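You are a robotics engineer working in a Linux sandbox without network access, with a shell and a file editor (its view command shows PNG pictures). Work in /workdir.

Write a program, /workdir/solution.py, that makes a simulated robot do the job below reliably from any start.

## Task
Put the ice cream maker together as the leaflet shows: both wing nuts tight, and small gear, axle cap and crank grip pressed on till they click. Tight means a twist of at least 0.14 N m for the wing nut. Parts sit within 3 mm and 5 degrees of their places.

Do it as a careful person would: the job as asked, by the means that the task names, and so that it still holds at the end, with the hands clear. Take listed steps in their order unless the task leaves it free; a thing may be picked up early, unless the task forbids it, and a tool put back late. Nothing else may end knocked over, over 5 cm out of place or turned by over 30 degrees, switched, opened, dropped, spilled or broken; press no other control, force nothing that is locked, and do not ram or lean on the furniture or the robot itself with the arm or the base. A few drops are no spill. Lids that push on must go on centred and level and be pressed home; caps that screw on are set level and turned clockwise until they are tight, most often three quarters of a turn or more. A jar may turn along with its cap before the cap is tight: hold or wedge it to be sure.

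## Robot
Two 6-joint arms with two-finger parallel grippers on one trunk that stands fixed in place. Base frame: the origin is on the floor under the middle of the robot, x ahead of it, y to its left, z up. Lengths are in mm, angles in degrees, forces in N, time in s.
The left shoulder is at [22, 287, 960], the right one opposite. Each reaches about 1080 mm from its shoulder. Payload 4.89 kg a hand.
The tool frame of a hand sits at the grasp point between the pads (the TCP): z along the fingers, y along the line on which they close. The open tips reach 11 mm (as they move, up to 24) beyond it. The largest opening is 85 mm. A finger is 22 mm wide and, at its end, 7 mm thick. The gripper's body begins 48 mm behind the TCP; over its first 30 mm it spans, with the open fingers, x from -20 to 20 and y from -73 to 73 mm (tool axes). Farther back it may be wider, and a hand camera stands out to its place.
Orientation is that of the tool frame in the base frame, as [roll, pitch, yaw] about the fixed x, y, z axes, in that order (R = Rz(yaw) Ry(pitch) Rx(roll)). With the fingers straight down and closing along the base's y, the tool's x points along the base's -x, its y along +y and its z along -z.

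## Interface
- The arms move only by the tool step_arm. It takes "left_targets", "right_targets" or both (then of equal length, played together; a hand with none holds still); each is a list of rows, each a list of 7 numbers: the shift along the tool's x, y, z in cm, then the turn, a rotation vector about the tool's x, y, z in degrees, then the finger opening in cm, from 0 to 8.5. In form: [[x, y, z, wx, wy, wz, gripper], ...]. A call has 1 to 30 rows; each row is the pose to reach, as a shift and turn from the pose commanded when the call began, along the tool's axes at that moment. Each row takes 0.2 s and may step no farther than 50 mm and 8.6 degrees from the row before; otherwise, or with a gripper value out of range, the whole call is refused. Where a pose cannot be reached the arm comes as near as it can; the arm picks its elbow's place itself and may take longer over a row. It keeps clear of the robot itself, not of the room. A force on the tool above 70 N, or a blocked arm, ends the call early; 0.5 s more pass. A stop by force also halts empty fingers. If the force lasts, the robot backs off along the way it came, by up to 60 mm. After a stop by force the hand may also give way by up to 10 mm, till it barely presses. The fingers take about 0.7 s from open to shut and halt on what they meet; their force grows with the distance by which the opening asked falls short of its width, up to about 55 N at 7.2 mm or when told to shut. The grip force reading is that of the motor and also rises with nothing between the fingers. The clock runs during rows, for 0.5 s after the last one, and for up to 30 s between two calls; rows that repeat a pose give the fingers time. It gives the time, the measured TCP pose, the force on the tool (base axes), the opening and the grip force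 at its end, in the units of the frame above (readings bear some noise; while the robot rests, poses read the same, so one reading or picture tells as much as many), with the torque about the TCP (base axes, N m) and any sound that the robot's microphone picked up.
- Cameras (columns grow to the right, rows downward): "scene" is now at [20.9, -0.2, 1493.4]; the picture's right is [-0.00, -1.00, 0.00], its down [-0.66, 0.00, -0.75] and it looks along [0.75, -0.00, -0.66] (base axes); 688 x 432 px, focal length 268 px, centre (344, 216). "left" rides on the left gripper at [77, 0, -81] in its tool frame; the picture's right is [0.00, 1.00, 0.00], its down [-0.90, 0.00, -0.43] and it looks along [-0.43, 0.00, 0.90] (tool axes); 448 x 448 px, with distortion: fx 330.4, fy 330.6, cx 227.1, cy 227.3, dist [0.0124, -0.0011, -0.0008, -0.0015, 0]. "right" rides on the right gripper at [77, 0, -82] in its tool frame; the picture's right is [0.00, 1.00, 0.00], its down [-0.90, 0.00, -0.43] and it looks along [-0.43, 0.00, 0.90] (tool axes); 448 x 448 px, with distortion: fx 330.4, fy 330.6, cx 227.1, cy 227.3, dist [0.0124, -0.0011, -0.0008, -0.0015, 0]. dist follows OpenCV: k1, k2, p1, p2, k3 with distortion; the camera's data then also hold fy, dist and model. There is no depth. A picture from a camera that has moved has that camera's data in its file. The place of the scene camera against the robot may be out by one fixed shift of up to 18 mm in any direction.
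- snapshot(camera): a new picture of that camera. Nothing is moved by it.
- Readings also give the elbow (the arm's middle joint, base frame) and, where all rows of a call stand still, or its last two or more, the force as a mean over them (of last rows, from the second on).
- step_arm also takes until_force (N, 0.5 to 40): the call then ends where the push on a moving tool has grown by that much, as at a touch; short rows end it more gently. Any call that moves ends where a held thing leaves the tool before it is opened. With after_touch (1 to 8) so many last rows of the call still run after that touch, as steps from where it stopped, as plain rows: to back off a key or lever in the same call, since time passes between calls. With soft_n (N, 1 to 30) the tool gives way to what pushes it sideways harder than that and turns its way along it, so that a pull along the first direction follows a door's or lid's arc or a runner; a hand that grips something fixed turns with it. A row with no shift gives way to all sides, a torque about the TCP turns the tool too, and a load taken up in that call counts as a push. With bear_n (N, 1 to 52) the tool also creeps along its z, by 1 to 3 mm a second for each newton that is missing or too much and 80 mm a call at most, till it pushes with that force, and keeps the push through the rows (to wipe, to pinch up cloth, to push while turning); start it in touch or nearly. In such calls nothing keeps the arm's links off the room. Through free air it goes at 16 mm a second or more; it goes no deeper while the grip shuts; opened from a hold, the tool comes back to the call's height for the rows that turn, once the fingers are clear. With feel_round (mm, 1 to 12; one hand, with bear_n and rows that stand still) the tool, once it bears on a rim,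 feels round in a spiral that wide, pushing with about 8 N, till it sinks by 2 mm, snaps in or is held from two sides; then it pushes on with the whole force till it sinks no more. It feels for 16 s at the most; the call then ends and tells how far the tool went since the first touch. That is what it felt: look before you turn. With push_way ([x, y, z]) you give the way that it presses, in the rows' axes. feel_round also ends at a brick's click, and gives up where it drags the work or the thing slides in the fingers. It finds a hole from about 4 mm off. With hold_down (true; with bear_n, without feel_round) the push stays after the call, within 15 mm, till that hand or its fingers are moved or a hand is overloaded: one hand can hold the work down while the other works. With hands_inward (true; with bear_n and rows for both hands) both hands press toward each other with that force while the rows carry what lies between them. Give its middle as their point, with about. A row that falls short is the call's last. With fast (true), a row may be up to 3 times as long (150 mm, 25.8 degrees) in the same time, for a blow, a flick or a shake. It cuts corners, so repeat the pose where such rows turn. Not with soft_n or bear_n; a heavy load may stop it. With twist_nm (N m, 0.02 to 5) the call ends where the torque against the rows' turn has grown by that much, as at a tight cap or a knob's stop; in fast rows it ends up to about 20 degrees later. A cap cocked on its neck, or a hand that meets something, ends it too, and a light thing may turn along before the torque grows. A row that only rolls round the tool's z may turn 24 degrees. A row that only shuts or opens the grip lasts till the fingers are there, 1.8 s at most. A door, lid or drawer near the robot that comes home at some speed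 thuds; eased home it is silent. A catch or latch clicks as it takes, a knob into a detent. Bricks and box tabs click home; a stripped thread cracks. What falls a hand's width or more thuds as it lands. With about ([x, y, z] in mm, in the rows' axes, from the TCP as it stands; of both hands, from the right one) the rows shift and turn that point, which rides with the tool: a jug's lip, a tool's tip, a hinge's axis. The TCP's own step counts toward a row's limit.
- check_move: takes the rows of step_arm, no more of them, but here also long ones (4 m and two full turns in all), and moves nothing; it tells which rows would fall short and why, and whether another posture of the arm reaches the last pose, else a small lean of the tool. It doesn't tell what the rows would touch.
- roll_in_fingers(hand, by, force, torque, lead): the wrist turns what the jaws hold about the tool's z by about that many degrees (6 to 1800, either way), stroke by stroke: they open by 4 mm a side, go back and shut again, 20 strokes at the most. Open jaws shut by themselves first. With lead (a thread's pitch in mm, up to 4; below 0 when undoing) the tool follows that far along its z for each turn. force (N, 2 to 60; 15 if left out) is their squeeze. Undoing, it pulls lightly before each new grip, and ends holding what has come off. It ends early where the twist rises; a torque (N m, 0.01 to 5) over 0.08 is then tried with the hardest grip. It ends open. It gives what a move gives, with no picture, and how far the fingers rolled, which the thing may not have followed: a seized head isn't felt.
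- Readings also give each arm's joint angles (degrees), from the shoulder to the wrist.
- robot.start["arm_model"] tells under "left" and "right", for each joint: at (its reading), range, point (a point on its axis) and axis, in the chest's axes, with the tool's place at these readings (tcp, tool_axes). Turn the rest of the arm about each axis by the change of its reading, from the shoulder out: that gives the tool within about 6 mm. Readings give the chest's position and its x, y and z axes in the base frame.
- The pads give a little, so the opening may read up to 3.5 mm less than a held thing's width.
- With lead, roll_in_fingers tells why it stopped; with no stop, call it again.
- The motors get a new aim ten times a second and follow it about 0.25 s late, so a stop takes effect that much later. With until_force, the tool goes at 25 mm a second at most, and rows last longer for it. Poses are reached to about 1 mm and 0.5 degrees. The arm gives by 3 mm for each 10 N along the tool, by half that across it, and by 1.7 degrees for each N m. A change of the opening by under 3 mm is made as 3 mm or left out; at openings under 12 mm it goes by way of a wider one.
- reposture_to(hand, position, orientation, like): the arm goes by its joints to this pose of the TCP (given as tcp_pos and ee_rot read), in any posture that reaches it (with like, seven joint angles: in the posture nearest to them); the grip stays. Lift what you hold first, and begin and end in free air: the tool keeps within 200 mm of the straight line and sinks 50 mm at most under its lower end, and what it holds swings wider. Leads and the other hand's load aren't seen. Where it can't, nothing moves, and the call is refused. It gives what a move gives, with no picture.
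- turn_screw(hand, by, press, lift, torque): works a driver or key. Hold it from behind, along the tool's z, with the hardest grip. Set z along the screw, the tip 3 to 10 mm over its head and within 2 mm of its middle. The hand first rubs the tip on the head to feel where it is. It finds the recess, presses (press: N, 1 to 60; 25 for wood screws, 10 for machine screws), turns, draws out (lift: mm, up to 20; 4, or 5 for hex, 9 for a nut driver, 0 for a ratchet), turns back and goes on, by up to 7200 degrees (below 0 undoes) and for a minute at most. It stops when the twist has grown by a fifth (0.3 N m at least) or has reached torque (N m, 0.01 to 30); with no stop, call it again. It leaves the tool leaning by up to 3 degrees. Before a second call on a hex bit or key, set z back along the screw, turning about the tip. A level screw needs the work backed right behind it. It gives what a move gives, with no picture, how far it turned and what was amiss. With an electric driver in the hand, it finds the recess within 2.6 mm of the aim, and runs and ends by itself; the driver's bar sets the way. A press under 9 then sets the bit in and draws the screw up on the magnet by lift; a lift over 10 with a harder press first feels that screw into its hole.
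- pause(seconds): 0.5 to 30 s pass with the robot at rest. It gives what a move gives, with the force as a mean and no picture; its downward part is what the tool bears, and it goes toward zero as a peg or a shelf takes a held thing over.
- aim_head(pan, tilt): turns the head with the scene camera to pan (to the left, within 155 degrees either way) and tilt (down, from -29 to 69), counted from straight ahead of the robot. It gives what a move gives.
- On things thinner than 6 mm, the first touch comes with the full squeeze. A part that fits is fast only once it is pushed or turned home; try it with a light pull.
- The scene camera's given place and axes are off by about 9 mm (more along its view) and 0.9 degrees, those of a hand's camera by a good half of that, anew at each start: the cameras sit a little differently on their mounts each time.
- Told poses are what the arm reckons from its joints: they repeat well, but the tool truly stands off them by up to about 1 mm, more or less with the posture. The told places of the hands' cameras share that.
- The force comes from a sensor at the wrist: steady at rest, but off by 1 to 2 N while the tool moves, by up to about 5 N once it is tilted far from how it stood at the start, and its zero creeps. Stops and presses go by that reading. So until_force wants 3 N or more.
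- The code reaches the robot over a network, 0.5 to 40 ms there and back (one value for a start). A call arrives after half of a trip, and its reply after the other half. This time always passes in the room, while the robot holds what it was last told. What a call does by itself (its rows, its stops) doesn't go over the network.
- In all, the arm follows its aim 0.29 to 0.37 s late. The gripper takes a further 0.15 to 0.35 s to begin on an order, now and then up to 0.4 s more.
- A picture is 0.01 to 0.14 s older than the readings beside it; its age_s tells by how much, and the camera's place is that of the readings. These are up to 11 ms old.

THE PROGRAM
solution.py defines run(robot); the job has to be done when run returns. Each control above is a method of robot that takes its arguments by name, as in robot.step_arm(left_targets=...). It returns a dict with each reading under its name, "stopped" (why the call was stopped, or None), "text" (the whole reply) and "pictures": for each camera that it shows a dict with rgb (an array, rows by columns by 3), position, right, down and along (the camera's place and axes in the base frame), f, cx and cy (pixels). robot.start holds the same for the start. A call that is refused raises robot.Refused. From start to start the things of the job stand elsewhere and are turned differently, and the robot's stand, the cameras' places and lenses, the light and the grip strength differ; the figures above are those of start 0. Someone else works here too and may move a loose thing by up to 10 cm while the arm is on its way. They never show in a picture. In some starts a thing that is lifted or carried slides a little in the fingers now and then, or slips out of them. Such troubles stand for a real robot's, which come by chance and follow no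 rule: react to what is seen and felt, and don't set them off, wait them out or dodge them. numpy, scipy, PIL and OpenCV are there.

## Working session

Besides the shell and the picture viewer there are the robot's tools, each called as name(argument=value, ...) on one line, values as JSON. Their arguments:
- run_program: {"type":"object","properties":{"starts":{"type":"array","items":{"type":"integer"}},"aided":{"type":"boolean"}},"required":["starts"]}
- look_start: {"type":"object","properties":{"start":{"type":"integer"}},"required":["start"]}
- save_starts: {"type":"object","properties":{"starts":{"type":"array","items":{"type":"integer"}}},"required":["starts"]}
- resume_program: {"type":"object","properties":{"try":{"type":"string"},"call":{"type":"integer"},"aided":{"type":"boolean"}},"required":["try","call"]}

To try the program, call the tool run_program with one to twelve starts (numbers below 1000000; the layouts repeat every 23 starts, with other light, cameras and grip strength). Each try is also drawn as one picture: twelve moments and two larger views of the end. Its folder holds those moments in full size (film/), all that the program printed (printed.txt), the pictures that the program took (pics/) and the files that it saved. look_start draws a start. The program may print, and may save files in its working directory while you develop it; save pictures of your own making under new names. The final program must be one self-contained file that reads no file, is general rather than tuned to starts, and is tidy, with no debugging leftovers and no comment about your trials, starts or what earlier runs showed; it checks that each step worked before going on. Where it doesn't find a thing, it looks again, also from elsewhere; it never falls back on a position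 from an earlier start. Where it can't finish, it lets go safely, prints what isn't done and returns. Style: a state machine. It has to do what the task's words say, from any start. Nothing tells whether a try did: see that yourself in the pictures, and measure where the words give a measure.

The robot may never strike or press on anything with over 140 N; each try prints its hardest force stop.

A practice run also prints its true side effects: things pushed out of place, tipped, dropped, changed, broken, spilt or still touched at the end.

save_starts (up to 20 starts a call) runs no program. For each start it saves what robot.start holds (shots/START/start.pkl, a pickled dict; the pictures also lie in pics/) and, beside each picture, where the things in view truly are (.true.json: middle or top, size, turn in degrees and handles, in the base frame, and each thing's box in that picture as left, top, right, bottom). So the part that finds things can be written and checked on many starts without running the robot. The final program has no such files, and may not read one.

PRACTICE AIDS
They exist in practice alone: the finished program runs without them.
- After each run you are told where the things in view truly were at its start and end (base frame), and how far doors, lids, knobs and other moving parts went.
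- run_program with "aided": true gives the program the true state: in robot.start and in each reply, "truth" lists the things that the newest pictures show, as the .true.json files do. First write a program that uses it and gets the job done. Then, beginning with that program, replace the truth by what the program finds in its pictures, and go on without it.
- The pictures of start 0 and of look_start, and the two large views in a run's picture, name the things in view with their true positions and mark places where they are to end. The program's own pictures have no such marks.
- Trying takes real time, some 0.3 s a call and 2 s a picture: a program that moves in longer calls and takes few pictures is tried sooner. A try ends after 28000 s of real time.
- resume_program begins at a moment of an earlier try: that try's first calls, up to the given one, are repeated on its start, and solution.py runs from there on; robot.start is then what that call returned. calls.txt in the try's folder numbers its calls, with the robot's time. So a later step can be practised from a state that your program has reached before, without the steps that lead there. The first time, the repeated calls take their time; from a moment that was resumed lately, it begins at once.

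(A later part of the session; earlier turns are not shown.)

```bash
cd /workdir; sed -n 885,1060p runs/030_start192/log.txt | cut -c1-210
```

```text
== look small gear call 582 time 1302.7
    . 583 [1307.4] l n17  p[559.4, 419.7, 1028.7] F[0.8, 0.2, -0.2] T[-0.03, 0.12, 0.06] w85.2  
    . 584 [1310.4] r n11  p[862.9, -335.0, 857.8] F[-1.4, 0.1, 0.0] T[0.02, -0.2, 0.05] w85.2  
    . 586 [1313.8] r n13  p[880.1, -309.7, 858.7] F[-0.5, 0.1, 0.0] T[0.02, -0.08, 0.07] w85.2  
look 0.85 [ 887.1 -332.7  758.4] tilt 0.0 yaw 18.8 #120
    truth small gear [887.0, -333.0, 764.0] yaw 109.0 tilt 0 z [759.0, 769.0]; ice cream maker tub [979.0, -25.0, 824.0] yaw 161.0 tilt 0 z [759.0, 889.0]
== plan small gear call 587 time 1313.8
plan [ 887.1 -332.7  763.4] tilt 0.0 yaw 18.8 roll 0 3.31 right w 34.3 lean 31.98 to None
== pick small gear call 587 time 1313.8
    . 588 [1316.6] r n8  p[887.6, -370.2, 836.4] F[-1.8, 0.8, 1.1] T[-0.17, -0.21, -0.09] w45.2  
ready 0.71 of 0.59 [-0.5  0.2  0. ] tilt 0.1 yaw -0.0 #121
    truth small gear [887.0, -333.0, 764.0] yaw 109.0 tilt 0 z [759.0, 769.0]; ice cream maker tub [979.0, -25.0, 824.0] yaw 161.0 tilt 0 z [759.0, 889.0]
    . 590 [1320.2] r n14 {'until_force': 4.5} p[887.2, -337.2, 785.2] F[-1.9, -0.3, 1.7] T[-0.08, -0.24, -0.09] w45.2  
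    . 591 [1322.3] r n2  p[887.3, -337.2, 785.2] F[-2.0, -0.3, 1.4] T[-0.07, -0.26, -0.09] w34.0  
    . 592 [1323.8] r n4 {'until_force': 15} p[887.3, -337.2, 799.3] F[-2.1, 0.3, 0.6] T[-0.07, -0.25, -0.13] w34.0  
== line_up small gear call 592 time 1323.8
    . 593 [1324.9] r n1  p[887.0, -337.1, 819.0] F[-2.0, 0.0, 1.1] T[-0.08, -0.24, -0.12] w34.0  
    . 594 [1328.8] r n16  p[975.1, -28.4, 929.4] F[-2.7, 0.3, -0.2] T[-0.02, -0.37, -0.08] w34.0  
    track [[0.61, 0.67, 0.64, 0.62], [0.0, 0.3, 0.3, 0.17]]
held 0.61 slip [ 0.35  0.16 -0.  ] moved [ 0.38  0.07 -0.06] [-0.17 -0.03  0.22] [979.5 -25.4 902.6] tilt 0.1 yaw -145.7 #122
    truth small gear [979.0, -26.0, 908.0] yaw 52.0 tilt 0 z [903.0, 913.0]; ice cream maker tub [979.0, -25.0, 824.0] yaw 161.0 tilt 0 z [759.0, 889.0]
  base bridge 0.37 [ -0.8   0.7 106.6] tilt 0.0 yaw -0.2 #123
== insert small gear call 595 time 1328.8
    . 596 [1331.7] r n10 {'until_force': 4} p[975.1, -28.5, 912.1] F[-2.8, 0.4, 2.9] T[0.04, -0.37, -0.09] w34.0  
peck 0 off [-0.34 -0.42] foot 126.1 gate 136
    . 597 [1333.1] r n5 {'until_force': 6} p[975.4, -28.4, 912.2] F[-2.8, 0.4, 0.7] T[-0.01, -0.37, -0.11] w34.0 in row 4 (right hand): the force on the tool changed by as much as was asked; the commanded pose 
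seated 126.23 of 127
    . 598 [1334.6] r n2  p[975.2, -28.3, 911.9] F[-3.0, 0.3, -0.6] T[0.01, -0.46, -0.13] w45.6  
    . 599 [1336.5] r n6  p[948.5, -46.7, 962.6] F[-2.3, 1.1, -1.2] T[-0.05, -0.41, -0.15] w45.6  
== check small gear call 599 time 1336.5
    . 600 [1341.0] r n18  p[924.0, -10.0, 965.6] F[-1.8, 0.3, -1.9] T[-0.05, -0.39, 0.05] w85.2  
    . 601 [1342.2] r n3  p[922.2, -8.0, 967.8] F[-2.0, 0.0, -1.9] T[-0.03, -0.42, 0.08] w85.2  
    . 603 [1345.2] r n11  p[935.6, -66.6, 967.9] F[-2.4, 0.8, -0.9] T[-0.04, -0.36, -0.14] w85.2  
machine 0.37 [979.1 -25.  759. ] tilt 0.0 yaw -109.6 #124
check 0.56 off [ 0.31 -0.62  4.03] tilt 0.95 yaw -146.1 #125
    truth small gear [979.0, -26.0, 891.0] yaw 52.0 tilt 0 z [886.0, 896.0]; ice cream maker tub [979.0, -25.0, 824.0] yaw 161.0 tilt 0 z [759.0, 889.0]
!! TROUBLE Trouble('the part is out of place') 
== recover small gear call 604 time 1345.2
    . 605 [1348.2] r n5 {'until_force': 15} p[920.5, -80.7, 1001.8] F[-2.7, 0.8, -1.4] T[-0.01, -0.44, -0.16] w85.2  
== plan small gear call 605 time 1348.2
plan [979.3 -25.6 890.7] tilt 1.0 yaw -146.1 roll -1 2.36 right w 34.3 lean 32.81 to None
== pick small gear call 605 time 1348.2
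    . 606 [1352.7] r n18  p[937.0, -58.6, 971.1] F[-2.7, 0.3, -0.6] T[0.0, -0.41, -0.11] w45.2  
    . 607 [1355.4] r n10  p[943.8, -48.8, 957.5] F[-2.8, -0.2, -0.9] T[0.05, -0.43, -0.07] w45.2  
ready 0.58 of 0.56 [-0.9  0.4 -0. ] tilt 0.1 yaw 0.3 #126
    truth small gear [979.0, -26.0, 891.0] yaw 52.0 tilt 0 z [886.0, 896.0]; ice cream maker tub [979.0, -25.0, 824.0] yaw 161.0 tilt 0 z [759.0, 889.0]
    . 609 [1359.0] r n14 {'until_force': 4.5} p[970.9, -31.4, 906.5] F[-2.6, 0.6, -0.3] T[-0.06, -0.36, -0.11] w45.2  
    . 610 [1360.1] r n2  p[972.6, -31.2, 906.7] F[-2.8, 0.7, -0.6] T[-0.07, -0.41, -0.16] w45.2  
    . 611 [1361.8] r n2  p[972.6, -31.2, 906.7] F[-2.9, 0.6, -0.6] T[-0.04, -0.43, -0.13] w34.0  
    . 612 [1363.3] r n4 {'until_force': 15} p[972.6, -31.2, 920.9] F[-2.7, 0.1, -1.8] T[0.07, -0.48, -0.1] w34.0  
== line_up small gear call 612 time 1363.3
    . 613 [1364.3] r n1  p[972.5, -31.0, 940.7] F[-2.6, 0.3, -1.5] T[0.02, -0.44, -0.13] w34.0  
    . 614 [1366.0] r n5  p[971.0, -29.6, 919.8] F[-2.6, 0.2, -0.7] T[0.02, -0.39, -0.08] w34.0  
    track [[0.57, 0.63, 0.67, 0.61], [0.0, 0.3, 0.3, 0.17]]
held 0.57 slip [-0.29  0.65 -0.  ] moved [ 0.12 -0.7   0.05] [-0.01 -0.19  0.12] [978.7 -25.3 898.6] tilt 0.8 yaw -146.0 #127
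    truth small gear [978.0, -25.0, 904.0] yaw 52.0 tilt 2 z [899.0, 910.0]; ice cream maker tub [979.0, -25.0, 824.0] yaw 161.0 tilt 0 z [759.0, 889.0]
  base bridge 0.22 [  0.   -0.6 102.4] tilt 0.0 yaw 0.4 #128
== insert small gear call 615 time 1366.0
    . 616 [1367.8] r n8 {'until_force': 4} p[971.1, -30.0, 915.7] F[-2.6, 0.3, 0.5] T[0.02, -0.41, -0.09] w34.0 in row 5 (right hand): the force on the tool changed by as much as was asked; the commanded pose n
peck 0 off [-0.31 -0.73] foot 135.51 gate 136
    . 617 [1369.6] r n6 {'until_force': 10} p[971.2, -30.5, 915.4] F[-2.6, 0.3, 8.3] T[0.04, -0.47, -0.11] w34.0  
  push [-0.02 -1.12] foot 135.3
    . 618 [1371.8] r n12 {'until_force': 4} p[970.9, -28.6, 915.9] F[-2.7, 0.2, 0.0] T[0.02, -0.44, -0.08] w34.0 in row 8 (right hand): the force on the tool changed by as much as was asked; the commanded pose 
peck 1 off [-0.51  0.67] foot 135.71 gate 136
    . 619 [1373.7] r n6 {'until_force': 10} p[971.0, -28.5, 915.6] F[-2.7, 0.4, 8.3] T[0.04, -0.58, -0.1] w34.0  
  push [-0.23  0.82] foot 135.49
    . 620 [1375.0] r n3  p[971.0, -28.5, 915.8] F[-2.7, 0.4, 2.8] T[0.01, -0.48, -0.09] w34.0  
    track [[0.6, 0.65, 0.62, 0.69], [0.0, 0.3, 0.17, 0.3]]
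held 0.6 slip [-0.03 -0.27 -0.  ] moved [-0.18  0.21  0.  ] [-0.1  -0.21  0.09] [978.5 -24.  894.7] tilt 0.8 yaw -146.1 #129
    truth small gear [977.0, -24.0, 900.0] yaw 52.0 tilt 1 z [895.0, 906.0]; ice cream maker tub [979.0, -25.0, 824.0] yaw 161.0 tilt 0 z [759.0, 889.0]
  base bridge 0.23 [ -0.3  -0.7 102.4] tilt 0.0 yaw 0.3 #130
    . 622 [1378.0] r n11 {'until_force': 4} p[972.2, -29.3, 906.7] F[-2.4, 0.4, 0.2] T[0.0, -0.38, -0.1] w34.0 in row 11 (right hand): the force on the tool changed by as much as was asked; the commanded pose n
peck 2 off [0.67 0.24] foot 126.56 gate 136
seated 126.56 of 127
    . 623 [1379.5] r n2  p[972.2, -29.3, 906.7] F[-2.4, 0.2, -0.5] T[0.01, -0.37, -0.1] w45.6  
    . 624 [1381.4] r n6  p[946.6, -46.7, 957.8] F[-2.7, 0.5, -1.1] T[-0.01, -0.43, -0.14] w45.6  
== check small gear call 624 time 1381.4
    . 625 [1385.8] r n18  p[924.2, -9.5, 965.8] F[-1.8, 0.1, -2.0] T[-0.03, -0.41, 0.06] w85.2  
    . 626 [1387.1] r n3  p[922.0, -7.4, 967.4] F[-2.0, -0.1, -2.1] T[0.02, -0.44, 0.07] w85.2  
    . 628 [1390.1] r n11  p[935.7, -66.3, 967.7] F[-2.8, 0.7, -1.0] T[-0.03, -0.43, -0.16] w85.2  
machine 0.3 [978.9 -25.7 761. ] tilt 0.0 yaw -109.4 #131
check 0.56 off [0.29 0.42 5.25] tilt 0.6 yaw -146.45 #132
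    truth small gear [978.0, -25.0, 891.0] yaw 52.0 tilt 0 z [886.0, 896.0]; ice cream maker tub [979.0, -25.0, 824.0] yaw 161.0 tilt 0 z [759.0, 889.0]
!! TROUBLE Trouble('the part is out of place') 
== recover small gear call 629 time 1390.1
    . 630 [1393.1] r n5 {'until_force': 15} p[919.8, -80.6, 1000.9] F[-2.7, 0.5, -1.4] T[0.03, -0.44, -0.15] w85.2  
== plan small gear call 630 time 1393.1
plan [979.1 -25.2 890.7] tilt 0.6 yaw -146.5 roll -1 2.36 right w 34.3 lean 32.53 to None
== pick small gear call 630 time 1393.1
    . 631 [1397.5] r n18  p[937.1, -58.8, 971.2] F[-3.0, 0.2, -0.7] T[0.02, -0.46, -0.13] w45.2  
    . 632 [1400.2] r n10  p[943.8, -48.5, 957.6] F[-2.8, 0.2, -1.0] T[0.02, -0.44, -0.1] w45.2  
ready 0.57 of 0.56 [-0.7  0.2  0. ] tilt 0.2 yaw 0.2 #133
    truth small gear [978.0, -25.0, 891.0] yaw 52.0 tilt 0 z [886.0, 896.0]; ice cream maker tub [979.0, -25.0, 824.0] yaw 161.0 tilt 0 z [759.0, 889.0]
    . 634 [1403.8] r n14 {'until_force': 4.5} p[971.7, -30.2, 906.8] F[-3.1, 0.5, -1.0] T[-0.01, -0.47, -0.13] w45.2  
    . 635 [1405.3] r n2  p[971.7, -30.3, 906.9] F[-2.7, 0.6, -0.6] T[-0.02, -0.43, -0.12] w34.0  
    . 636 [1406.8] r n4 {'until_force': 15} p[972.0, -30.2, 921.4] F[-2.9, 0.7, -1.7] T[0.0, -0.48, -0.14] w34.0  
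== line_up small gear call 636 time 1406.8
    . 637 [1407.8] r n1  p[971.9, -30.3, 940.9] F[-3.0, 0.8, -1.4] T[-0.01, -0.48, -0.15] w34.0  
    . 638 [1409.7] r n6  p[971.2, -31.1, 918.4] F[-3.0, 0.3, -1.1] T[0.03, -0.46, -0.12] w34.0  
    track [[0.58, 0.66, 0.63, 0.6], [0.0, 0.3, 0.3, 0.17]]
held 0.58 slip [-0.48  0.41 -0.  ] moved [-0.16 -0.61  0.06] [ 0.   -0.16  0.05] [978.9 -26.3 897.1] tilt 0.1 yaw -145.4 #134
    truth small gear [978.0, -26.0, 903.0] yaw 52.0 tilt 1 z [897.0, 908.0]; ice cream maker tub [979.0, -25.0, 824.0] yaw 161.0 tilt 0 z [759.0, 889.0]
  base bridge 0.18 [-0.3  0.2 97. ] tilt 0.0 yaw -0.3 #135
== insert small gear call 639 time 1409.7
    . 640 [1412.6] r n10 {'until_force': 4} p[971.2, -30.0, 906.9] F[-2.3, 0.2, 2.8] T[0.0, -0.45, -0.11] w34.0  
peck 0 off [0.09 0.48] foot 124.65 gate 136
    . 641 [1414.1] r n4 {'until_force': 6} p[971.5, -30.1, 906.8] F[-2.5, -0.1, 0.9] T[0.01, -0.36, -0.09] w34.0 in row 4 (right hand): the force on the tool changed by as much as was asked; the commanded pose 
seated 124.6 of 127
    . 642 [1415.8] r n2  p[971.6, -30.2, 905.9] F[-2.4, 0.0, -0.6] T[0.04, -0.36, -0.07] w45.6  
    . 643 [1417.7] r n6  p[945.2, -48.2, 957.0] F[-2.6, 0.4, -1.6] T[0.03, -0.44, -0.11] w45.6  
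== check small gear call 643 time 1417.7
    . 644 [1422.2] r n18  p[923.9, -9.8, 967.5] F[-2.0, 0.1, -1.7] T[-0.01, -0.4, 0.05] w85.2  
    . 645 [1423.5] r n3  p[922.0, -8.2, 969.1] F[-2.1, 0.4, -1.9] T[-0.07, -0.42, 0.04] w85.2  
    . 647 [1426.4] r n11  p[935.6, -66.5, 969.7] F[-2.8, 0.7, -1.1] T[-0.03, -0.43, -0.17] w85.2  
machine 0.14 [979.2 -25.7 758.7] tilt 0.0 yaw -109.2 #136
machine 0.22 [976.1 -25.2 759. ] tilt 0.0 yaw -109.4 #137
check 0.58 off [ 2.74  0.06 13.53] tilt 1.16 yaw -146.0 #138
    truth small gear [978.0, -25.0, 891.0] yaw 52.0 tilt 0 z [886.0, 896.0]; ice cream maker tub [979.0, -25.0, 824.0] yaw 161.0 tilt 0 z [759.0, 889.0]
!! TROUBLE Trouble('the part is out of place') 
== recover small gear call 648 time 1426.4
    . 649 [1429.7] r n5 {'until_force': 15} p[920.4, -81.1, 1002.5] F[-2.9, 0.9, -1.2] T[-0.02, -0.43, -0.19] w85.2  
== plan small gear call 649 time 1429.7
plan [978.7 -25.1 890.7] tilt 1.2 yaw -146.0 roll -1 2.4 right w 34.3 lean 32.72 to None
== pick small gear call 649 time 1429.7
    . 650 [1434.2] r n18  p[936.6, -58.2, 970.9] F[-3.0, 0.1, -1.1] T[0.03, -0.47, -0.11] w45.2  
    . 651 [1436.9] r n10  p[943.1, -47.7, 956.7] F[-3.0, 0.4, -1.0] T[0.01, -0.46, -0.12] w45.2  
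ready 0.58 of 0.58 [-0.9  0.   0. ] tilt 0.1 yaw 0.3 #139
    truth small gear [978.0, -25.0, 891.0] yaw 52.0 tilt 0 z [886.0, 896.0]; ice cream maker tub [979.0, -25.0, 824.0] yaw 161.0 tilt 0 z [759.0, 889.0]
    . 653 [1440.5] r n14 {'until_force': 4.5} p[971.4, -29.9, 906.6] F[-3.1, 0.2, -0.9] T[0.04, -0.46, -0.1] w45.2  
    . 654 [1442.2] r n2  p[971.4, -29.9, 906.8] F[-3.2, 0.5, -0.9] T[0.02, -0.49, -0.12] w34.0  
    . 655 [1443.7] r n4 {'until_force': 15} p[971.0, -30.1, 920.6] F[-3.1, 0.3, -1.8] T[0.04, -0.5, -0.14] w34.0  
== line_up small gear call 655 time 1443.7
    . 656 [1444.7] r n1  p[971.0, -29.8, 939.5] F[-2.4, 0.0, -1.3] T[0.06, -0.4, -0.1] w34.0  
    . 657 [1449.0] r n18  p[975.0, -26.5, 934.4] F[-3.0, 0.3, -1.2] T[0.0, -0.48, -0.07] w34.0  
    . 658 [1453.2] r n18  p[976.9, -23.4, 932.3] F[-2.7, -0.1, -1.5] T[0.04, -0.48, 0.03] w34.0  
    . 659 [1456.7] r n14  p[967.2, -25.3, 915.6] F[-2.7, 0.1, 8.4] T[-0.09, -0.62, 0.0] w34.0  
    track [[0.57, 0.63, 0.61, 0.59], [0.0, 0.3, 0.3, 0.17]]
held 0.57 slip [-0.01  0.17 -0.  ] moved [-0.01 -0.17  0.  ] [ 0.17 -0.13 -0.13] [976.8 -25.7 894.5] tilt 0.6 yaw 178.7 #140
    truth small gear [976.0, -25.0, 900.0] yaw 17.0 tilt 1 z [895.0, 905.0]; ice cream maker tub [979.0, -25.0, 824.0] yaw 161.0 tilt 0 z [759.0, 889.0]
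  base bridge 0.08 [ 0.2  0.3 87.1] tilt 0.0 yaw -0.1 #141
    . 661 [1457.9] r n1  p[966.7, -25.3, 928.0] F[-2.4, 0.5, -2.2] T[-0.03, -0.49, -0.02] w34.0  
    . 662 [1459.8] r n6  p[966.6, -24.5, 915.1] F[-2.3, -0.1, 17.3] T[-0.11, -0.7, 0.01] w34.0  
    track [[0.55, 0.62, 0.59, 0.56], [0.0, 0.3, 0.3, 0.17]]
held 0.55 slip [-0.32 -0.3  -0.  ] moved [-0.31  0.31  0.04] [-0.03 -0.09  0.02] [975.9 -24.6 894. ] tilt 0.4 yaw 178.8 #142
    truth small gear [975.0, -25.0, 900.0] yaw 17.0 tilt 0 z [895.0, 905.0]; ice cream maker tub [979.0, -25.0, 824.0] yaw 161.0 tilt 0 z [759.0, 889.0]
  base bridge 0.07 [-0.2 -0.2 87.1] tilt 0.0 yaw 0.2 #143
    . 664 [1460.9] r n1  p[966.9, -24.3, 921.8] F[-2.6, 0.4, -2.7] T[-0.03, -0.54, 0.0] w34.0  
    . 665 [1462.8] r n6  p[968.6, -24.5, 914.9] F[2.0, 1.4, 23.9] T[-0.16, -0.76, 0.03] w34.0  
    track [[0.56, 0.64, 0.57, 0.61], [0.0, 0.3, 0.17, 0.3]]
held 0.56 slip [ 0.12 -0.25 -0.  ] moved [ 0.13  0.25 -0.01] [ 0.03 -0.1  -0.05] [978.1 -24.4 893.9] tilt 0.7 yaw 178.8 #144
    truth small gear [977.0, -24.0, 900.0] yaw 17.0 tilt 1 z [894.0, 905.0]; ice cream maker tub [979.0, -25.0, 824.0] yaw 161.0 tilt 0 z [759.0, 889.0]
  base bridge 0.06 [ 0.   0.1 87.1] tilt 0.0 yaw -0.0 #145
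== insert small gear call 666 time 1462.8
    . 667 [1464.5] r n11 {'until_force': 4} p[968.1, -25.3, 914.0] F[-2.4, 0.2, -1.5] T[-0.03, -0.52, 0.01] w34.0 in row 5 (right hand): the force on the tool changed by as much as was asked; the commanded pose
peck 0 off [1.57 0.05] foot 133.94 gate 136
    . 668 [1466.0] r n4 {'until_force': 10} p[968.2, -25.2, 909.4] F[-2.7, 0.4, -1.5] T[-0.04, -0.49, 0.0] w34.0  
  push [1.67 0.19] foot 129.34
    . 669 [1467.8] r n7 {'until_force': 6} p[968.2, -25.1, 906.5] F[-2.5, 0.1, -0.2] T[0.02, -0.49, 0.04] w34.0 in row 6 (right hand): the force on the tool changed by as much as was asked; the commanded pose n
seated 126.44 of 127
    . 670 [1469.3] r n2  p[968.1, -25.1, 906.2] F[-2.6, 0.2, -1.6] T[-0.01, -0.49, 0.03] w45.6  
    . 671 [1471.2] r n6  p[934.8, -24.1, 956.2] F[-2.4, 0.3, -2.1] T[-0.02, -0.47, 0.0] w45.6  
== check small gear call 671 time 1471.2
    . 672 [1476.0] r n20  p[950.6, -78.8, 967.9] F[-3.1, 0.3, -0.6] T[0.02, -0.41, -0.19] w85.2  
    . 674 [1479.0] r n11  p[917.5, -28.6, 967.7] F[-2.6, 0.1, -1.7] T[0.02, -0.49, 0.02] w85.2  
machine 0.14 [976.9 -23.9 758.8] tilt 0.0 yaw -108.8 #146
machine 0.14 [976.9 -23.9 758.8] tilt 0.0 yaw -108.8 #147
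!! TROUBLE Trouble('the machine is not where it was') 
== recover small gear call 675 time 1479.0
    . 676 [1482.0] r n5 {'until_force': 15} p[895.7, -29.1, 1001.6] F[-2.7, 0.3, -2.1] T[-0.01, -0.52, -0.01] w85.2  
== get_bearings small gear call 676 time 1482.0
    . 677 [1485.8] r n15  p[559.8, -419.8, 1031.8] F[-0.7, 0.3, -0.1] T[0.02, -0.1, 0.05] w85.2  
    . 678 [1488.9] l n12  p[763.9, 59.3, 950.9] F[-0.7, 0.4, -1.6] T[-0.06, -0.12, 0.05] w85.2  
    . 680 [1491.3] l n8  p[858.9, 210.4, 1007.6] F[0.3, -0.1, -0.3] T[-0.01, 0.04, 0.03] w85.2  
    . 682 [1493.8] l n9  p[750.4, 176.3, 1002.7] F[1.4, 0.3, -0.1] T[-0.04, 0.22, 0.05] w85.2  
    . 684 [1495.8] l n6  p[834.8, 267.2, 999.6] F[-0.1, -0.1, -1.3] T[-0.01, -0.05, 0.04] w85.2  
    . 686 [1498.2] l n8  p[764.3, 320.7, 1010.1] F[0.9, 0.6, -0.3] T[-0.11, 0.15, 0.03] w85.2  
```

```bash
cd /workdir; cat src/10_geometry.py; grep -n "base bridge\|^machine" runs/030_start192/log.txt | cut -c1-100 | awk '{print}' | tail -45
```

```text
# ---------------------------------------------------------------- geometry

UP = np.array([0.0, 0.0, 1.0])


def unit(v):
    v = np.asarray(v, float)
    return v / np.maximum(np.linalg.norm(v, axis=-1, keepdims=True), 1e-12)


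def dot(a, b):
    return np.sum(a * b, axis=-1)


def turn(axis, degrees):
    """Rotation matrix about an axis."""
    return Rotation.from_rotvec(unit(axis) * degrees, degrees=True).as_matrix()


def rotvec(matrix):
    return Rotation.from_matrix(matrix).as_rotvec(degrees=True)


def angle_between(a, b):
    return np.degrees(np.arccos(np.clip(unit(a) @ unit(b), -1, 1)))


def swing(a, b):
    """The shortest rotation that takes direction a to direction b."""
    axis = np.cross(a, b)
    if np.linalg.norm(axis) < 1e-9:
        axis = np.cross(a, (0.3, 0.5, 0.8))
    return turn(axis, angle_between(a, b))


def heading(v):
    return np.degrees(np.arctan2(v[1], v[0]))


def wrap(degrees, period=360.0):
    return (degrees + period / 2) % period - period / 2


def frame(position=(0, 0, 0), rotation=np.eye(3)):
    pose = np.eye(4)
    pose[:3, :3], pose[:3, 3] = rotation, position
    return pose


def inverse(pose):
    return frame(-pose[:3, :3].T @ pose[:3, 3], pose[:3, :3].T)


def apply(pose, points):
    return np.asarray(points, float) @ pose[:3, :3].T + pose[:3, 3]


def shifted(pose, shift):
    return frame(pose[:3, 3] + shift, pose[:3, :3])


def turned(pose, rotation, about):
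    return frame(about + rotation @ (pose[:3, 3] - about), rotation @ pose[:3, :3])


def upright(pose):
    return frame(pose[:3, 3], turn(UP, heading(pose[:3, 0])))


def tilt_of(pose):
    return angle_between(pose[:3, 2], UP)


def circle(radius, count=24):
    a = np.arange(count) * 2 * np.pi / count
    return radius * np.c_[np.cos(a), np.sin(a)]


def loft(rings, closed=False):
    """Vertices and triangles of the skin over rings of equally many points."""
    rings = np.asarray(rings, float)
    count, n = rings.shape[:2]
    i, j = np.arange(n), (np.arange(n) + 1) % n
    faces = []
    for k in range(count if closed else count - 1):
        a, b = k * n, (k + 1) % count * n
        faces += [np.c_[a + i, a + j, b + j], np.c_[a + i, b + j, b + i]]
    vertices = rings.reshape(-1, 3)
    if not closed:
        low, top = np.full(n, len(vertices)), (count - 1) * n
        faces += [np.c_[low, j, i], np.c_[low + 1, top + i, top + j]]
        vertices = np.vstack([vertices, rings[0].mean(0), rings[-1].mean(0)])
    return vertices, np.vstack(faces)


def lathe(profile, at=(0, 0), closed=False, count=24):
    """A round solid from (radius, height) pairs that run up its outside."""
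    return loft([np.c_[circle(r, count) + at, np.full(count, z)] for r, z in profile], closed)


def rod(radius, low, high, at=(0, 0), count=16):
    return lathe([(radius, low), (radius, high)], at, count=count)


def prism(outline, low, high, hub=None):
    """A solid over a counter-clockwise outline that is star-shaped about the hub or its mean."""
    vertices, faces = loft([np.c_[outline, np.full(len(outline), z)] for z in (low, high)])
    if hub is not None:
        vertices[-2:, :2] = hub
    return vertices, faces


def box(x, y, z):
    (x0, x1), (y0, y1) = sorted(x), sorted(y)
    return prism([(x0, y0), (x1, y0), (x1, y1), (x0, y1)], *z)


def placed(solid, pose):
    return apply(pose, solid[0]), solid[1]


class Shape:
    """A union of solids, with the edges that can show as lines in a picture."""

    def __init__(self, *solids):
        starts = np.cumsum([0] + [len(v) for v, _ in solids])
        self.vertices = np.vstack([v for v, _ in solids])
        self.faces = np.vstack([f + s for (_, f), s in zip(solids, starts)])
        a, b, c = self.vertices[self.faces.T]
        self.normals = unit(np.cross(b - a, c - a))
        pairs = np.sort(np.vstack([self.faces[:, k] for k in ([0, 1], [1, 2], [2, 0])]), axis=1)
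        order = np.lexsort(pairs.T)
        sides = (order % len(self.faces)).reshape(-1, 2)
        bend = np.einsum('ij,ij->i', *self.normals[sides.T])
        bent = bend < 0.9999
        self.edges, self.sides, self.sharp = pairs[order[::2]][bent], sides[bent], bend[bent] < 0.72
        self.middle = (self.vertices.min(0) + self.vertices.max(0)) / 2
        self.radius = np.linalg.norm(self.vertices - self.middle, axis=1).max()

    def skin(self, count=None):
        """Points spread over the surface, by default one to each square millimetre."""
        a, b, c = self.vertices[self.faces.T]
        area = np.cumsum(np.linalg.norm(np.cross(b - a, c - a), axis=1) / 2)
        k = np.arange(count or int(area[-1])) + 0.5
        face = np.searchsorted(area, k * area[-1] / len(k))
        out, across = np.sqrt(k * 0.7548777 % 1)[:, None], (k * 0.5698403 % 1)[:, None]
        return a[face] + out * (b - a)[face] + out * across * (c - b)[face]

    def facing(self, eye):
        return np.einsum('ij,ij->i', self.normals, eye - self.vertices[self.faces[:, 0]]) > 0
965:machine 0.3 [978.9 -25.7 761. ] tilt 0.0 yaw -109.4 #131
987:  base bridge 0.18 [-0.3  0.2 97. ] tilt 0.0 yaw -0.3 #135
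999:machine 0.14 [979.2 -25.7 758.7] tilt 0.0 yaw -109.2 #136
1000:machine 0.22 [976.1 -25.2 759. ] tilt 0.0 yaw -109.4 #137
1024:  base bridge 0.08 [ 0.2  0.3 87.1] tilt 0.0 yaw -0.1 #141
1030:  base bridge 0.07 [-0.2 -0.2 87.1] tilt 0.0 yaw 0.2 #143
1036:  base bridge 0.06 [ 0.   0.1 87.1] tilt 0.0 yaw -0.0 #145
1049:machine 0.14 [976.9 -23.9 758.8] tilt 0.0 yaw -108.8 #146
1050:machine 0.14 [976.9 -23.9 758.8] tilt 0.0 yaw -108.8 #147
1072:machine 0.15 [977.2 -25.8 758.7] tilt 0.0 yaw -109.3 #148
1073:machine 0.15 [977.2 -25.8 758.7] tilt 0.0 yaw -109.3 #149
1078:machine 0.12 [976.5 -24.3 758.7] tilt 0.0 yaw -109.5 #150
1079:machine 0.12 [976.5 -24.3 758.7] tilt 0.0 yaw -109.5 #151
1101:machine 0.2 [978.8 -25.7 758.9] tilt 0.0 yaw -108.7 #152
1102:machine 0.2 [978.8 -25.7 758.9] tilt 0.0 yaw -108.7 #153
1107:machine 0.12 [978.4 -26.5 758.7] tilt 0.0 yaw -109.6 #154
1108:machine 0.12 [978.4 -26.5 758.7] tilt 0.0 yaw -109.6 #155
1130:machine 0.17 [977.7 -23.6 758.9] tilt 0.0 yaw -108.5 #156
1131:machine 0.17 [977.7 -23.6 758.9] tilt 0.0 yaw -108.5 #157
1136:machine 0.15 [978.2 -25.3 758.7] tilt 0.0 yaw -109.1 #158
1137:machine 0.15 [978.2 -25.3 758.7] tilt 0.0 yaw -109.1 #159
1159:machine 0.16 [979.  -26.9 758.7] tilt 0.0 yaw -109.9 #160
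1160:machine 0.16 [979.  -26.9 758.7] tilt 0.0 yaw -109.9 #161
1165:machine 0.13 [978.9 -25.9 758.6] tilt 0.0 yaw -109.4 #162
1166:machine 0.13 [978.9 -25.9 758.6] tilt 0.0 yaw -109.4 #163
1188:machine 0.17 [978.3 -25.  758.7] tilt 0.0 yaw -108.1 #164
1189:machine 0.17 [978.3 -25.  758.7] tilt 0.0 yaw -108.1 #165
1194:machine 0.16 [978.6 -24.9 758.8] tilt 0.0 yaw -109.0 #166
1195:machine 0.16 [978.6 -24.9 758.8] tilt 0.0 yaw -109.0 #167
1217:machine 0.16 [976.7 -26.3 758.7] tilt 0.0 yaw -110.8 #168
1218:machine 0.16 [976.7 -26.3 758.7] tilt 0.0 yaw -110.8 #169
1223:machine 0.16 [978.7 -25.2 758.7] tilt 0.0 yaw -109.1 #170
1224:machine 0.16 [978.7 -25.2 758.7] tilt 0.0 yaw -109.1 #171
1246:machine 0.16 [979.7 -25.1 758.6] tilt 0.0 yaw -108.5 #172
1247:machine 0.16 [979.7 -25.1 758.6] tilt 0.0 yaw -108.5 #173
1252:machine 0.17 [979.  -25.2 758.5] tilt 0.0 yaw -109.7 #174
1253:machine 0.17 [979.  -25.2 758.5] tilt 0.0 yaw -109.7 #175
1275:machine 0.15 [978.7 -24.8 758.6] tilt 0.0 yaw -107.7 #176
1276:machine 0.15 [978.7 -24.8 758.6] tilt 0.0 yaw -107.7 #177
1281:machine 0.14 [978.2 -25.5 758.6] tilt 0.0 yaw -109.4 #178
1282:machine 0.14 [978.2 -25.5 758.6] tilt 0.0 yaw -109.4 #179
1304:machine 0.15 [977.8 -25.1 758.6] tilt 0.0 yaw -109.6 #180
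1305:machine 0.15 [977.8 -25.1 758.6] tilt 0.0 yaw -109.6 #181
1310:machine 0.14 [978.7 -25.5 758.6] tilt 0.0 yaw -109.4 #182
1311:machine 0.14 [978.7 -25.5 758.6] tilt 0.0 yaw -109.4 #183
```

```bash
cd /workdir; cat src/20_shapes.py
```

```text
# ---------------------------------------------------------------- the shapes of things
# Each stands as in the finished machine, its origin at its foot; the studs lie along y.

STUD_Y, AXLE_X, PIN_X = 73.5, 57.0, 31.0
BOARD_HEIGHT, DASHER_STAND = 9.0, (-65, 170, 0)
WING = [(5.6, 0.6), (11.9, 3.9), (16.4, 12.2), (15.5, 15.8), (12.9, 17.9), (8, 15.2), (4.8, 8.6)]


def tube(outside, bore, count=24):
    return lathe(outside + [(bore, outside[-1][1]), (bore, outside[0][1])], closed=True, count=count)


def post(radius, low, high, at=(0, 0)):
    return lathe([(radius, low), (radius, high - 1), (radius - 1, high)], at, count=16)


def cog(count, root, tip, widths, phase=0.0):
    flank = np.c_[np.linspace(root, tip, 3), widths]
    tooth = np.vstack([flank * (1, -1), flank[::-1]])
    return prism(np.vstack([tooth @ turn(UP, phase + 360 * k / count)[:2, :2].T for k in range(count)]), 0, 10)


def both_ends(*solids):
    return [*solids, *[placed(solid, frame(rotation=turn(UP, 180))) for solid in solids]]


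def fingertip(width):
    """How far the fingers reach beyond the tool's point at an opening."""
    return 24 - 13 * ((width - 10) / 75) ** 2


def fingers(width):
    inner, tip = width / 2 - 0.6, fingertip(width) + 0.6
    side = [(inner, tip), (inner, -48), (max(inner + 36, 57), -48), (inner + 26, tip - 42), (inner + 15, tip - 38),
            (inner + 14.5, tip - 8), (inner + 8.5, tip)]
    edgewise = np.array([[0, 0, 1], [1, 0, 0], [0, 1, 0]])
    return Shape(*both_ends(placed(prism(side, -11.8, 11.8, (inner + 7, -20)), frame(rotation=edgewise))))


def pad(inner, outer):
    """A slab of a wide-open finger's pad, in the tool's frame."""
    corner = np.array([5.75, 5.3]) + circle(5.25, 16)[:5]
    face = np.vstack([(11, -26.9), corner, corner[::-1] * (-1, 1), (-11, -26.9)])
    return placed(prism(face, inner, outer), frame(rotation=turn((1, 0, 0), 90)))


PADS = Shape(*both_ends(pad(42.7, 44), pad(44, 49.3)))
PAD_BACKS = Shape(*both_ends(box((-7, 7), (44.2, 58), (-26.8, 2)), box((-10, 8.5), (44.2, 75), (-40, -26.7))))
BOARD = Shape(box((-150, 150), (-420, 420), (-BOARD_HEIGHT, -0.05)), box((-142, 142), (-412, 412), (-0.05, 0)))
LEAFLET = Shape(placed(box((0, 1), (-210, 210), (0, 297)), frame(UP * 4.5, turn((0, 1, 0), 29.3))))
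HOLDERS = Shape(*[box((x - 12, x + 12), (y - 5.2, y + 5.2), (0, 8)) for x, y in ((50, -185), (50, -275), (107, -230))],
                *[box((-65 + a, -65 + 3.4 * a), (y - 5, y + 5), (0, 40)) for a in (-2.5, 2.5) for y in (138, 202)],
                rod(9, 0, 4, (-65, 170)), rod(4.8, 0, 9, (-30, 280)))
TUB = Shape(lathe([(71.6, 0), (78, 79), (69, 79), (63.5, 12)], count=48), tube([(47.5, 12), (47.5, 20)], 44.5, 48),
            *both_ends(box((-26.7, 26.7), (66.6, 82.3), (102.6, 107.5)), rod(3, 107.5, 130, (0, STUD_Y)),
                       box((-11, 11), (68, 81), (79, 102.6))))
CAN = Shape(lathe([(42.3, 0), (42.6, 77), (39.9, 78.2), (41.3, 2)], count=48), tube([(8.3, 2), (8.3, 8)], 5.5))
DASHER = Shape(post(4.8, 0, 121), *[box((-2, 2), (-36.5, 36.5), z) for z in ((5, 14), (29.5, 38), (53, 61.5))],
               *both_ends(box((-2, 2), (28.5, 36.5), (5, 61.5))))
COVER = Shape(tube([(40, 0), (40, 5.3), (44.3, 5.3), (44.3, 7.1), (11.7, 11.5), (11.7, 21.5)], 5, 48))
BRIDGE = Shape(prism([(-14, -87.7), (14, -87.7), (14, -20), (64.8, -12.5), (69.8, -7.8), (69.8, 7.8), (64.8, 12.5),
                      (14, 20), (14, 87.7), (-14, 87.7)], 0, 8.7, (0, 0)),
               *both_ends(box((14, 26.7), (63, 87.7), (0, 8.7)), box((-26.7, -14), (63, 87.7), (0, 8.7)),
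                          rod(3.3, 0, 8.7, (0, STUD_Y))),
               rod(8.2, 0, 8.7), post(4.7, 8.7, 39, (AXLE_X, 0)))
NUT = Shape(tube([(7, 0), (7, 8.4)], 3, 16),
            *both_ends(placed(prism(WING, -1.35, 1.35), frame(rotation=turn((1, 0, 0), 90)))))
BUSH = Shape(tube([(8, 0), (8, 7), (12, 7), (12, 17)], 5.1))
SPACER = Shape(tube([(12, 0), (12, 9)], 5.2))
GEAR = Shape(cog(10, 11.35, 17.75, (2.2, 2.1, 0.8)), rod(5, 0, 10))
WHEEL = Shape(cog(28, 38.4, 44.7, (2.73, 2.14, 0.75), 180 / 28), rod(5, 0, 10),
              *[rod(6.7, 0, 10, at) for at in circle(24, 6)[1:]], post(3.9, 10, 30, (PIN_X, 0)))
CAP = Shape(lathe([(9.1, 0), (9.1, 12.5), (5.5, 15.5)]), rod(4.9, 0, 10))
GRIP = Shape(lathe([(8.5, 0), (7.8, 8), (10.7, 21), (11.3, 27), (9.5, 33), (4.5, 36)]), rod(4, 0, 10))

# The tub with the bridge on its studs.
BRIDGE_SEAT = frame(UP * 108)
FRAME = Shape((TUB.vertices, TUB.faces), placed((BRIDGE.vertices, BRIDGE.faces), BRIDGE_SEAT))

# What tells a part from the same one turned half round.
BRIDGE_MARK = Shape(post(4.7, 8.7, 39, (AXLE_X, 0)))
WHEEL_MARK = Shape(post(3.9, 10, 30, (PIN_X, 0)), rod(6.7, 9.9, 10, (-24, 0)))
```

```bash
cd /workdir; sed -n 1,965p runs/030_start192/log.txt | grep -n "base bridge\|^machine\|^check\|^board" | cut -c1-100 | tail -48; echo; for r in runs/028_* runs/029_*; do echo -n "$r: "; grep "base bridge" $r/log.txt | tail -1 | cut -c1-70; done
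```

```text
529:machine 0.43 [891.8  48.7 758.7] tilt 0.0 yaw -0.6 #72
530:check 0.58 off [0.5  0.41 5.97] tilt 3.02 yaw -104.1 #73
534:machine 0.42 [891.6  47.7 758.7] tilt 0.0 yaw -1.0 #74
535:  base bridge 0.45 [  0.2  -0.2 108. ] tilt 0.0 yaw 0.1 #75
599:machine 0.06 [892.5  48.3 758.8] tilt 0.0 yaw -2.1 #76
600:machine 0.46 [924.3  47.1 758.7] tilt 0.0 yaw -27.7 #77
601:check 0.51 off [ 0.67  0.82 -0.29] tilt 2.3 yaw -47.08 #78
605:machine 0.46 [925.3  46.1 758.7] tilt 0.0 yaw -27.9 #79
606:  base bridge 0.49 [  0.1  -0.1 108. ] tilt 0.0 yaw 0.0 #80
631:machine 0.15 [937.2  46.1 758.5] tilt 0.0 yaw -44.0 #81
632:machine 0.42 [944.6  40.5 758.1] tilt 0.0 yaw -45.8 #82
633:check 0.51 off [0.29 0.38 0.34] tilt 1.02 yaw -65.2 #83
637:machine 0.43 [945.6  39.1 758.7] tilt 0.0 yaw -45.9 #84
638:  base bridge 0.48 [  0.1  -0.1 108. ] tilt 0.0 yaw 0.0 #85
662:machine 0.4 [960.1  29.3 758.4] tilt 0.0 yaw -61.4 #86
663:check 0.51 off [0.28 0.5  0.46] tilt 0.99 yaw -79.35 #87
667:machine 0.41 [960.5  27.9 758.7] tilt 0.0 yaw -61.7 #88
668:  base bridge 0.46 [  0.   -0.1 108. ] tilt 0.0 yaw 0.1 #89
691:machine 0.42 [969.   16.8 758.1] tilt 0.0 yaw -73.7 #90
692:check 0.51 off [0.61 0.23 0.11] tilt 0.48 yaw -89.61 #91
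696:machine 0.41 [969.   15.8 758.7] tilt 0.0 yaw -73.6 #92
697:  base bridge 0.49 [ -0.1  -0.1 108. ] tilt 0.0 yaw 0.0 #93
721:machine 0.42 [975.1   4.  758.3] tilt 0.0 yaw -85.7 #94
722:check 0.48 off [ 0.49 -0.12  0.47] tilt 0.47 yaw -100.24 #95
726:machine 0.44 [975.    2.8 758.7] tilt 0.0 yaw -85.8 #96
727:  base bridge 0.5 [  0.   -0.1 108. ] tilt 0.0 yaw -0.0 #97
753:machine 0.15 [975.   -4.5 758.6] tilt 0.0 yaw -93.1 #98
754:machine 0.42 [978.3 -14.4 758.3] tilt 0.0 yaw -101.0 #99
755:check 0.53 off [ 0.49 -0.41  0.36] tilt 0.45 yaw -116.92 #100
759:machine 0.43 [978.  -15.5 758.6] tilt 0.0 yaw -100.8 #101
760:  base bridge 0.51 [  0.   -0.1 108. ] tilt 0.0 yaw -0.0 #102
785:machine 0.41 [979.5 -25.1 758.6] tilt 0.0 yaw -109.9 #103
786:check 0.5 off [ 0.12 -0.77  0.31] tilt 0.22 yaw -128.42 #104
790:machine 0.38 [979.  -25.7 758.6] tilt 0.0 yaw -109.5 #105
791:  base bridge 0.5 [  0.1  -0.1 108. ] tilt 0.0 yaw 0.1 #106
809:machine 0.44 [979.  -25.2 758.7] tilt 0.0 yaw -109.1 #107
810:check 0.52 off [0.7  0.21 0.24] tilt 0.41 yaw -130.46 #108
836:machine 0.46 [979.7 -25.5 758.8] tilt 0.0 yaw -109.5 #112
850:machine 0.49 [978.9 -25.6 759.2] tilt 0.0 yaw -109.4 #114
851:check 0.72 off [ 1.12 -0.23 -0.55] tilt 0.9 yaw 130.53 #115
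881:machine 0.39 [978.9 -25.6 759.2] tilt 0.0 yaw -109.4 #118
882:check 0.57 off [ 0.22 -0.39  0.53] tilt 0.56 yaw 144.54 #119
906:  base bridge 0.37 [ -0.8   0.7 106.6] tilt 0.0 yaw -0.2 #123
918:machine 0.37 [979.1 -25.  759. ] tilt 0.0 yaw -109.6 #124
919:check 0.56 off [ 0.31 -0.62  4.03] tilt 0.95 yaw -146.1 #125
941:  base bridge 0.22 [  0.   -0.6 102.4] tilt 0.0 yaw 0.4 #128
955:  base bridge 0.23 [ -0.3  -0.7 102.4] tilt 0.0 yaw 0.3 #130
965:machine 0.3 [978.9 -25.7 761. ] tilt 0.0 yaw -109.4 #131

runs/028_start139:   base bridge 0.39 [ -0.1   0.  108. ] tilt 0.0 yaw 0.0 #172
runs/028_start154:   base bridge 0.34 [  0.2   0.  108. ] tilt 0.0 yaw 0.1 #100
runs/028_start163:   base bridge 0.47 [  0.   0. 108.] tilt 0.0 yaw -0.1 #90
runs/028_start164:   base bridge 0.64 [ -0.1   0.1 108. ] tilt 0.0 yaw -0.1 #131
runs/028_start169:   base bridge 0.56 [ -0.2   0.3 108. ] tilt 0.0 yaw 0.1 #92
runs/028_start170:   base bridge 0.43 [ -0.1  -0.  108. ] tilt 0.0 yaw -0.2 #111
runs/028_start171:   base bridge 0.5 [  0.    0.2 108. ] tilt 0.0 yaw -0.0 #108
runs/028_start172:   base bridge 0.38 [  0.   -0.1 108. ] tilt 0.0 yaw -0.0 #111
runs/028_start173:   base bridge 0.66 [ -0.  -0. 108.] tilt 0.0 yaw -0.0 #123
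runs/028_start174:   base bridge 0.52 [  0.1  -0.2 108. ] tilt 0.0 yaw 0.1 #97
runs/028_start175:   base bridge 0.39 [  0.1   0.4 108. ] tilt 0.0 yaw 0.1 #109
runs/028_start176:   base bridge 0.47 [ -0.1   0.1 108. ] tilt 0.0 yaw 0.2 #105
runs/029_start177:   base bridge 0.37 [  0.2  -0.1 108. ] tilt 0.0 yaw -0.3 #101
runs/029_start178:   base bridge 0.56 [  0.   -0.2 108. ] tilt 0.0 yaw -0.1 #111
runs/029_start179:   base bridge 0.38 [ -0.4   0.1 108. ] tilt 0.0 yaw -0.3 #92
runs/029_start180:   base bridge 0.59 [ -0.  -0. 108.] tilt 0.0 yaw -0.0 #102
runs/029_start181:   base bridge 0.38 [  0.1  -0.1 108. ] tilt 0.0 yaw -0.1 #90
runs/029_start182:   base bridge 0.43 [  0.4   1.1 108. ] tilt 0.0 yaw -0.4 #94
runs/029_start183:   base bridge 0.43 [  0.6  -0.2 108. ] tilt 0.0 yaw 0.2 #91
runs/029_start184:   base bridge 0.41 [  0.2  -0.1 108. ] tilt 0.0 yaw -0.2 #90
runs/029_start185:   base bridge 0.46 [ -1.2   0.3 108. ] tilt 0.0 yaw -0.7 #102
runs/029_start186:   base bridge 0.39 [ -0.4  -1.  108. ] tilt 0.0 yaw 0.0 #100
runs/029_start187:   base bridge 0.67 [ -0.1  -0.  108. ] tilt 0.0 yaw -0.1 #106
runs/029_start188: 
```

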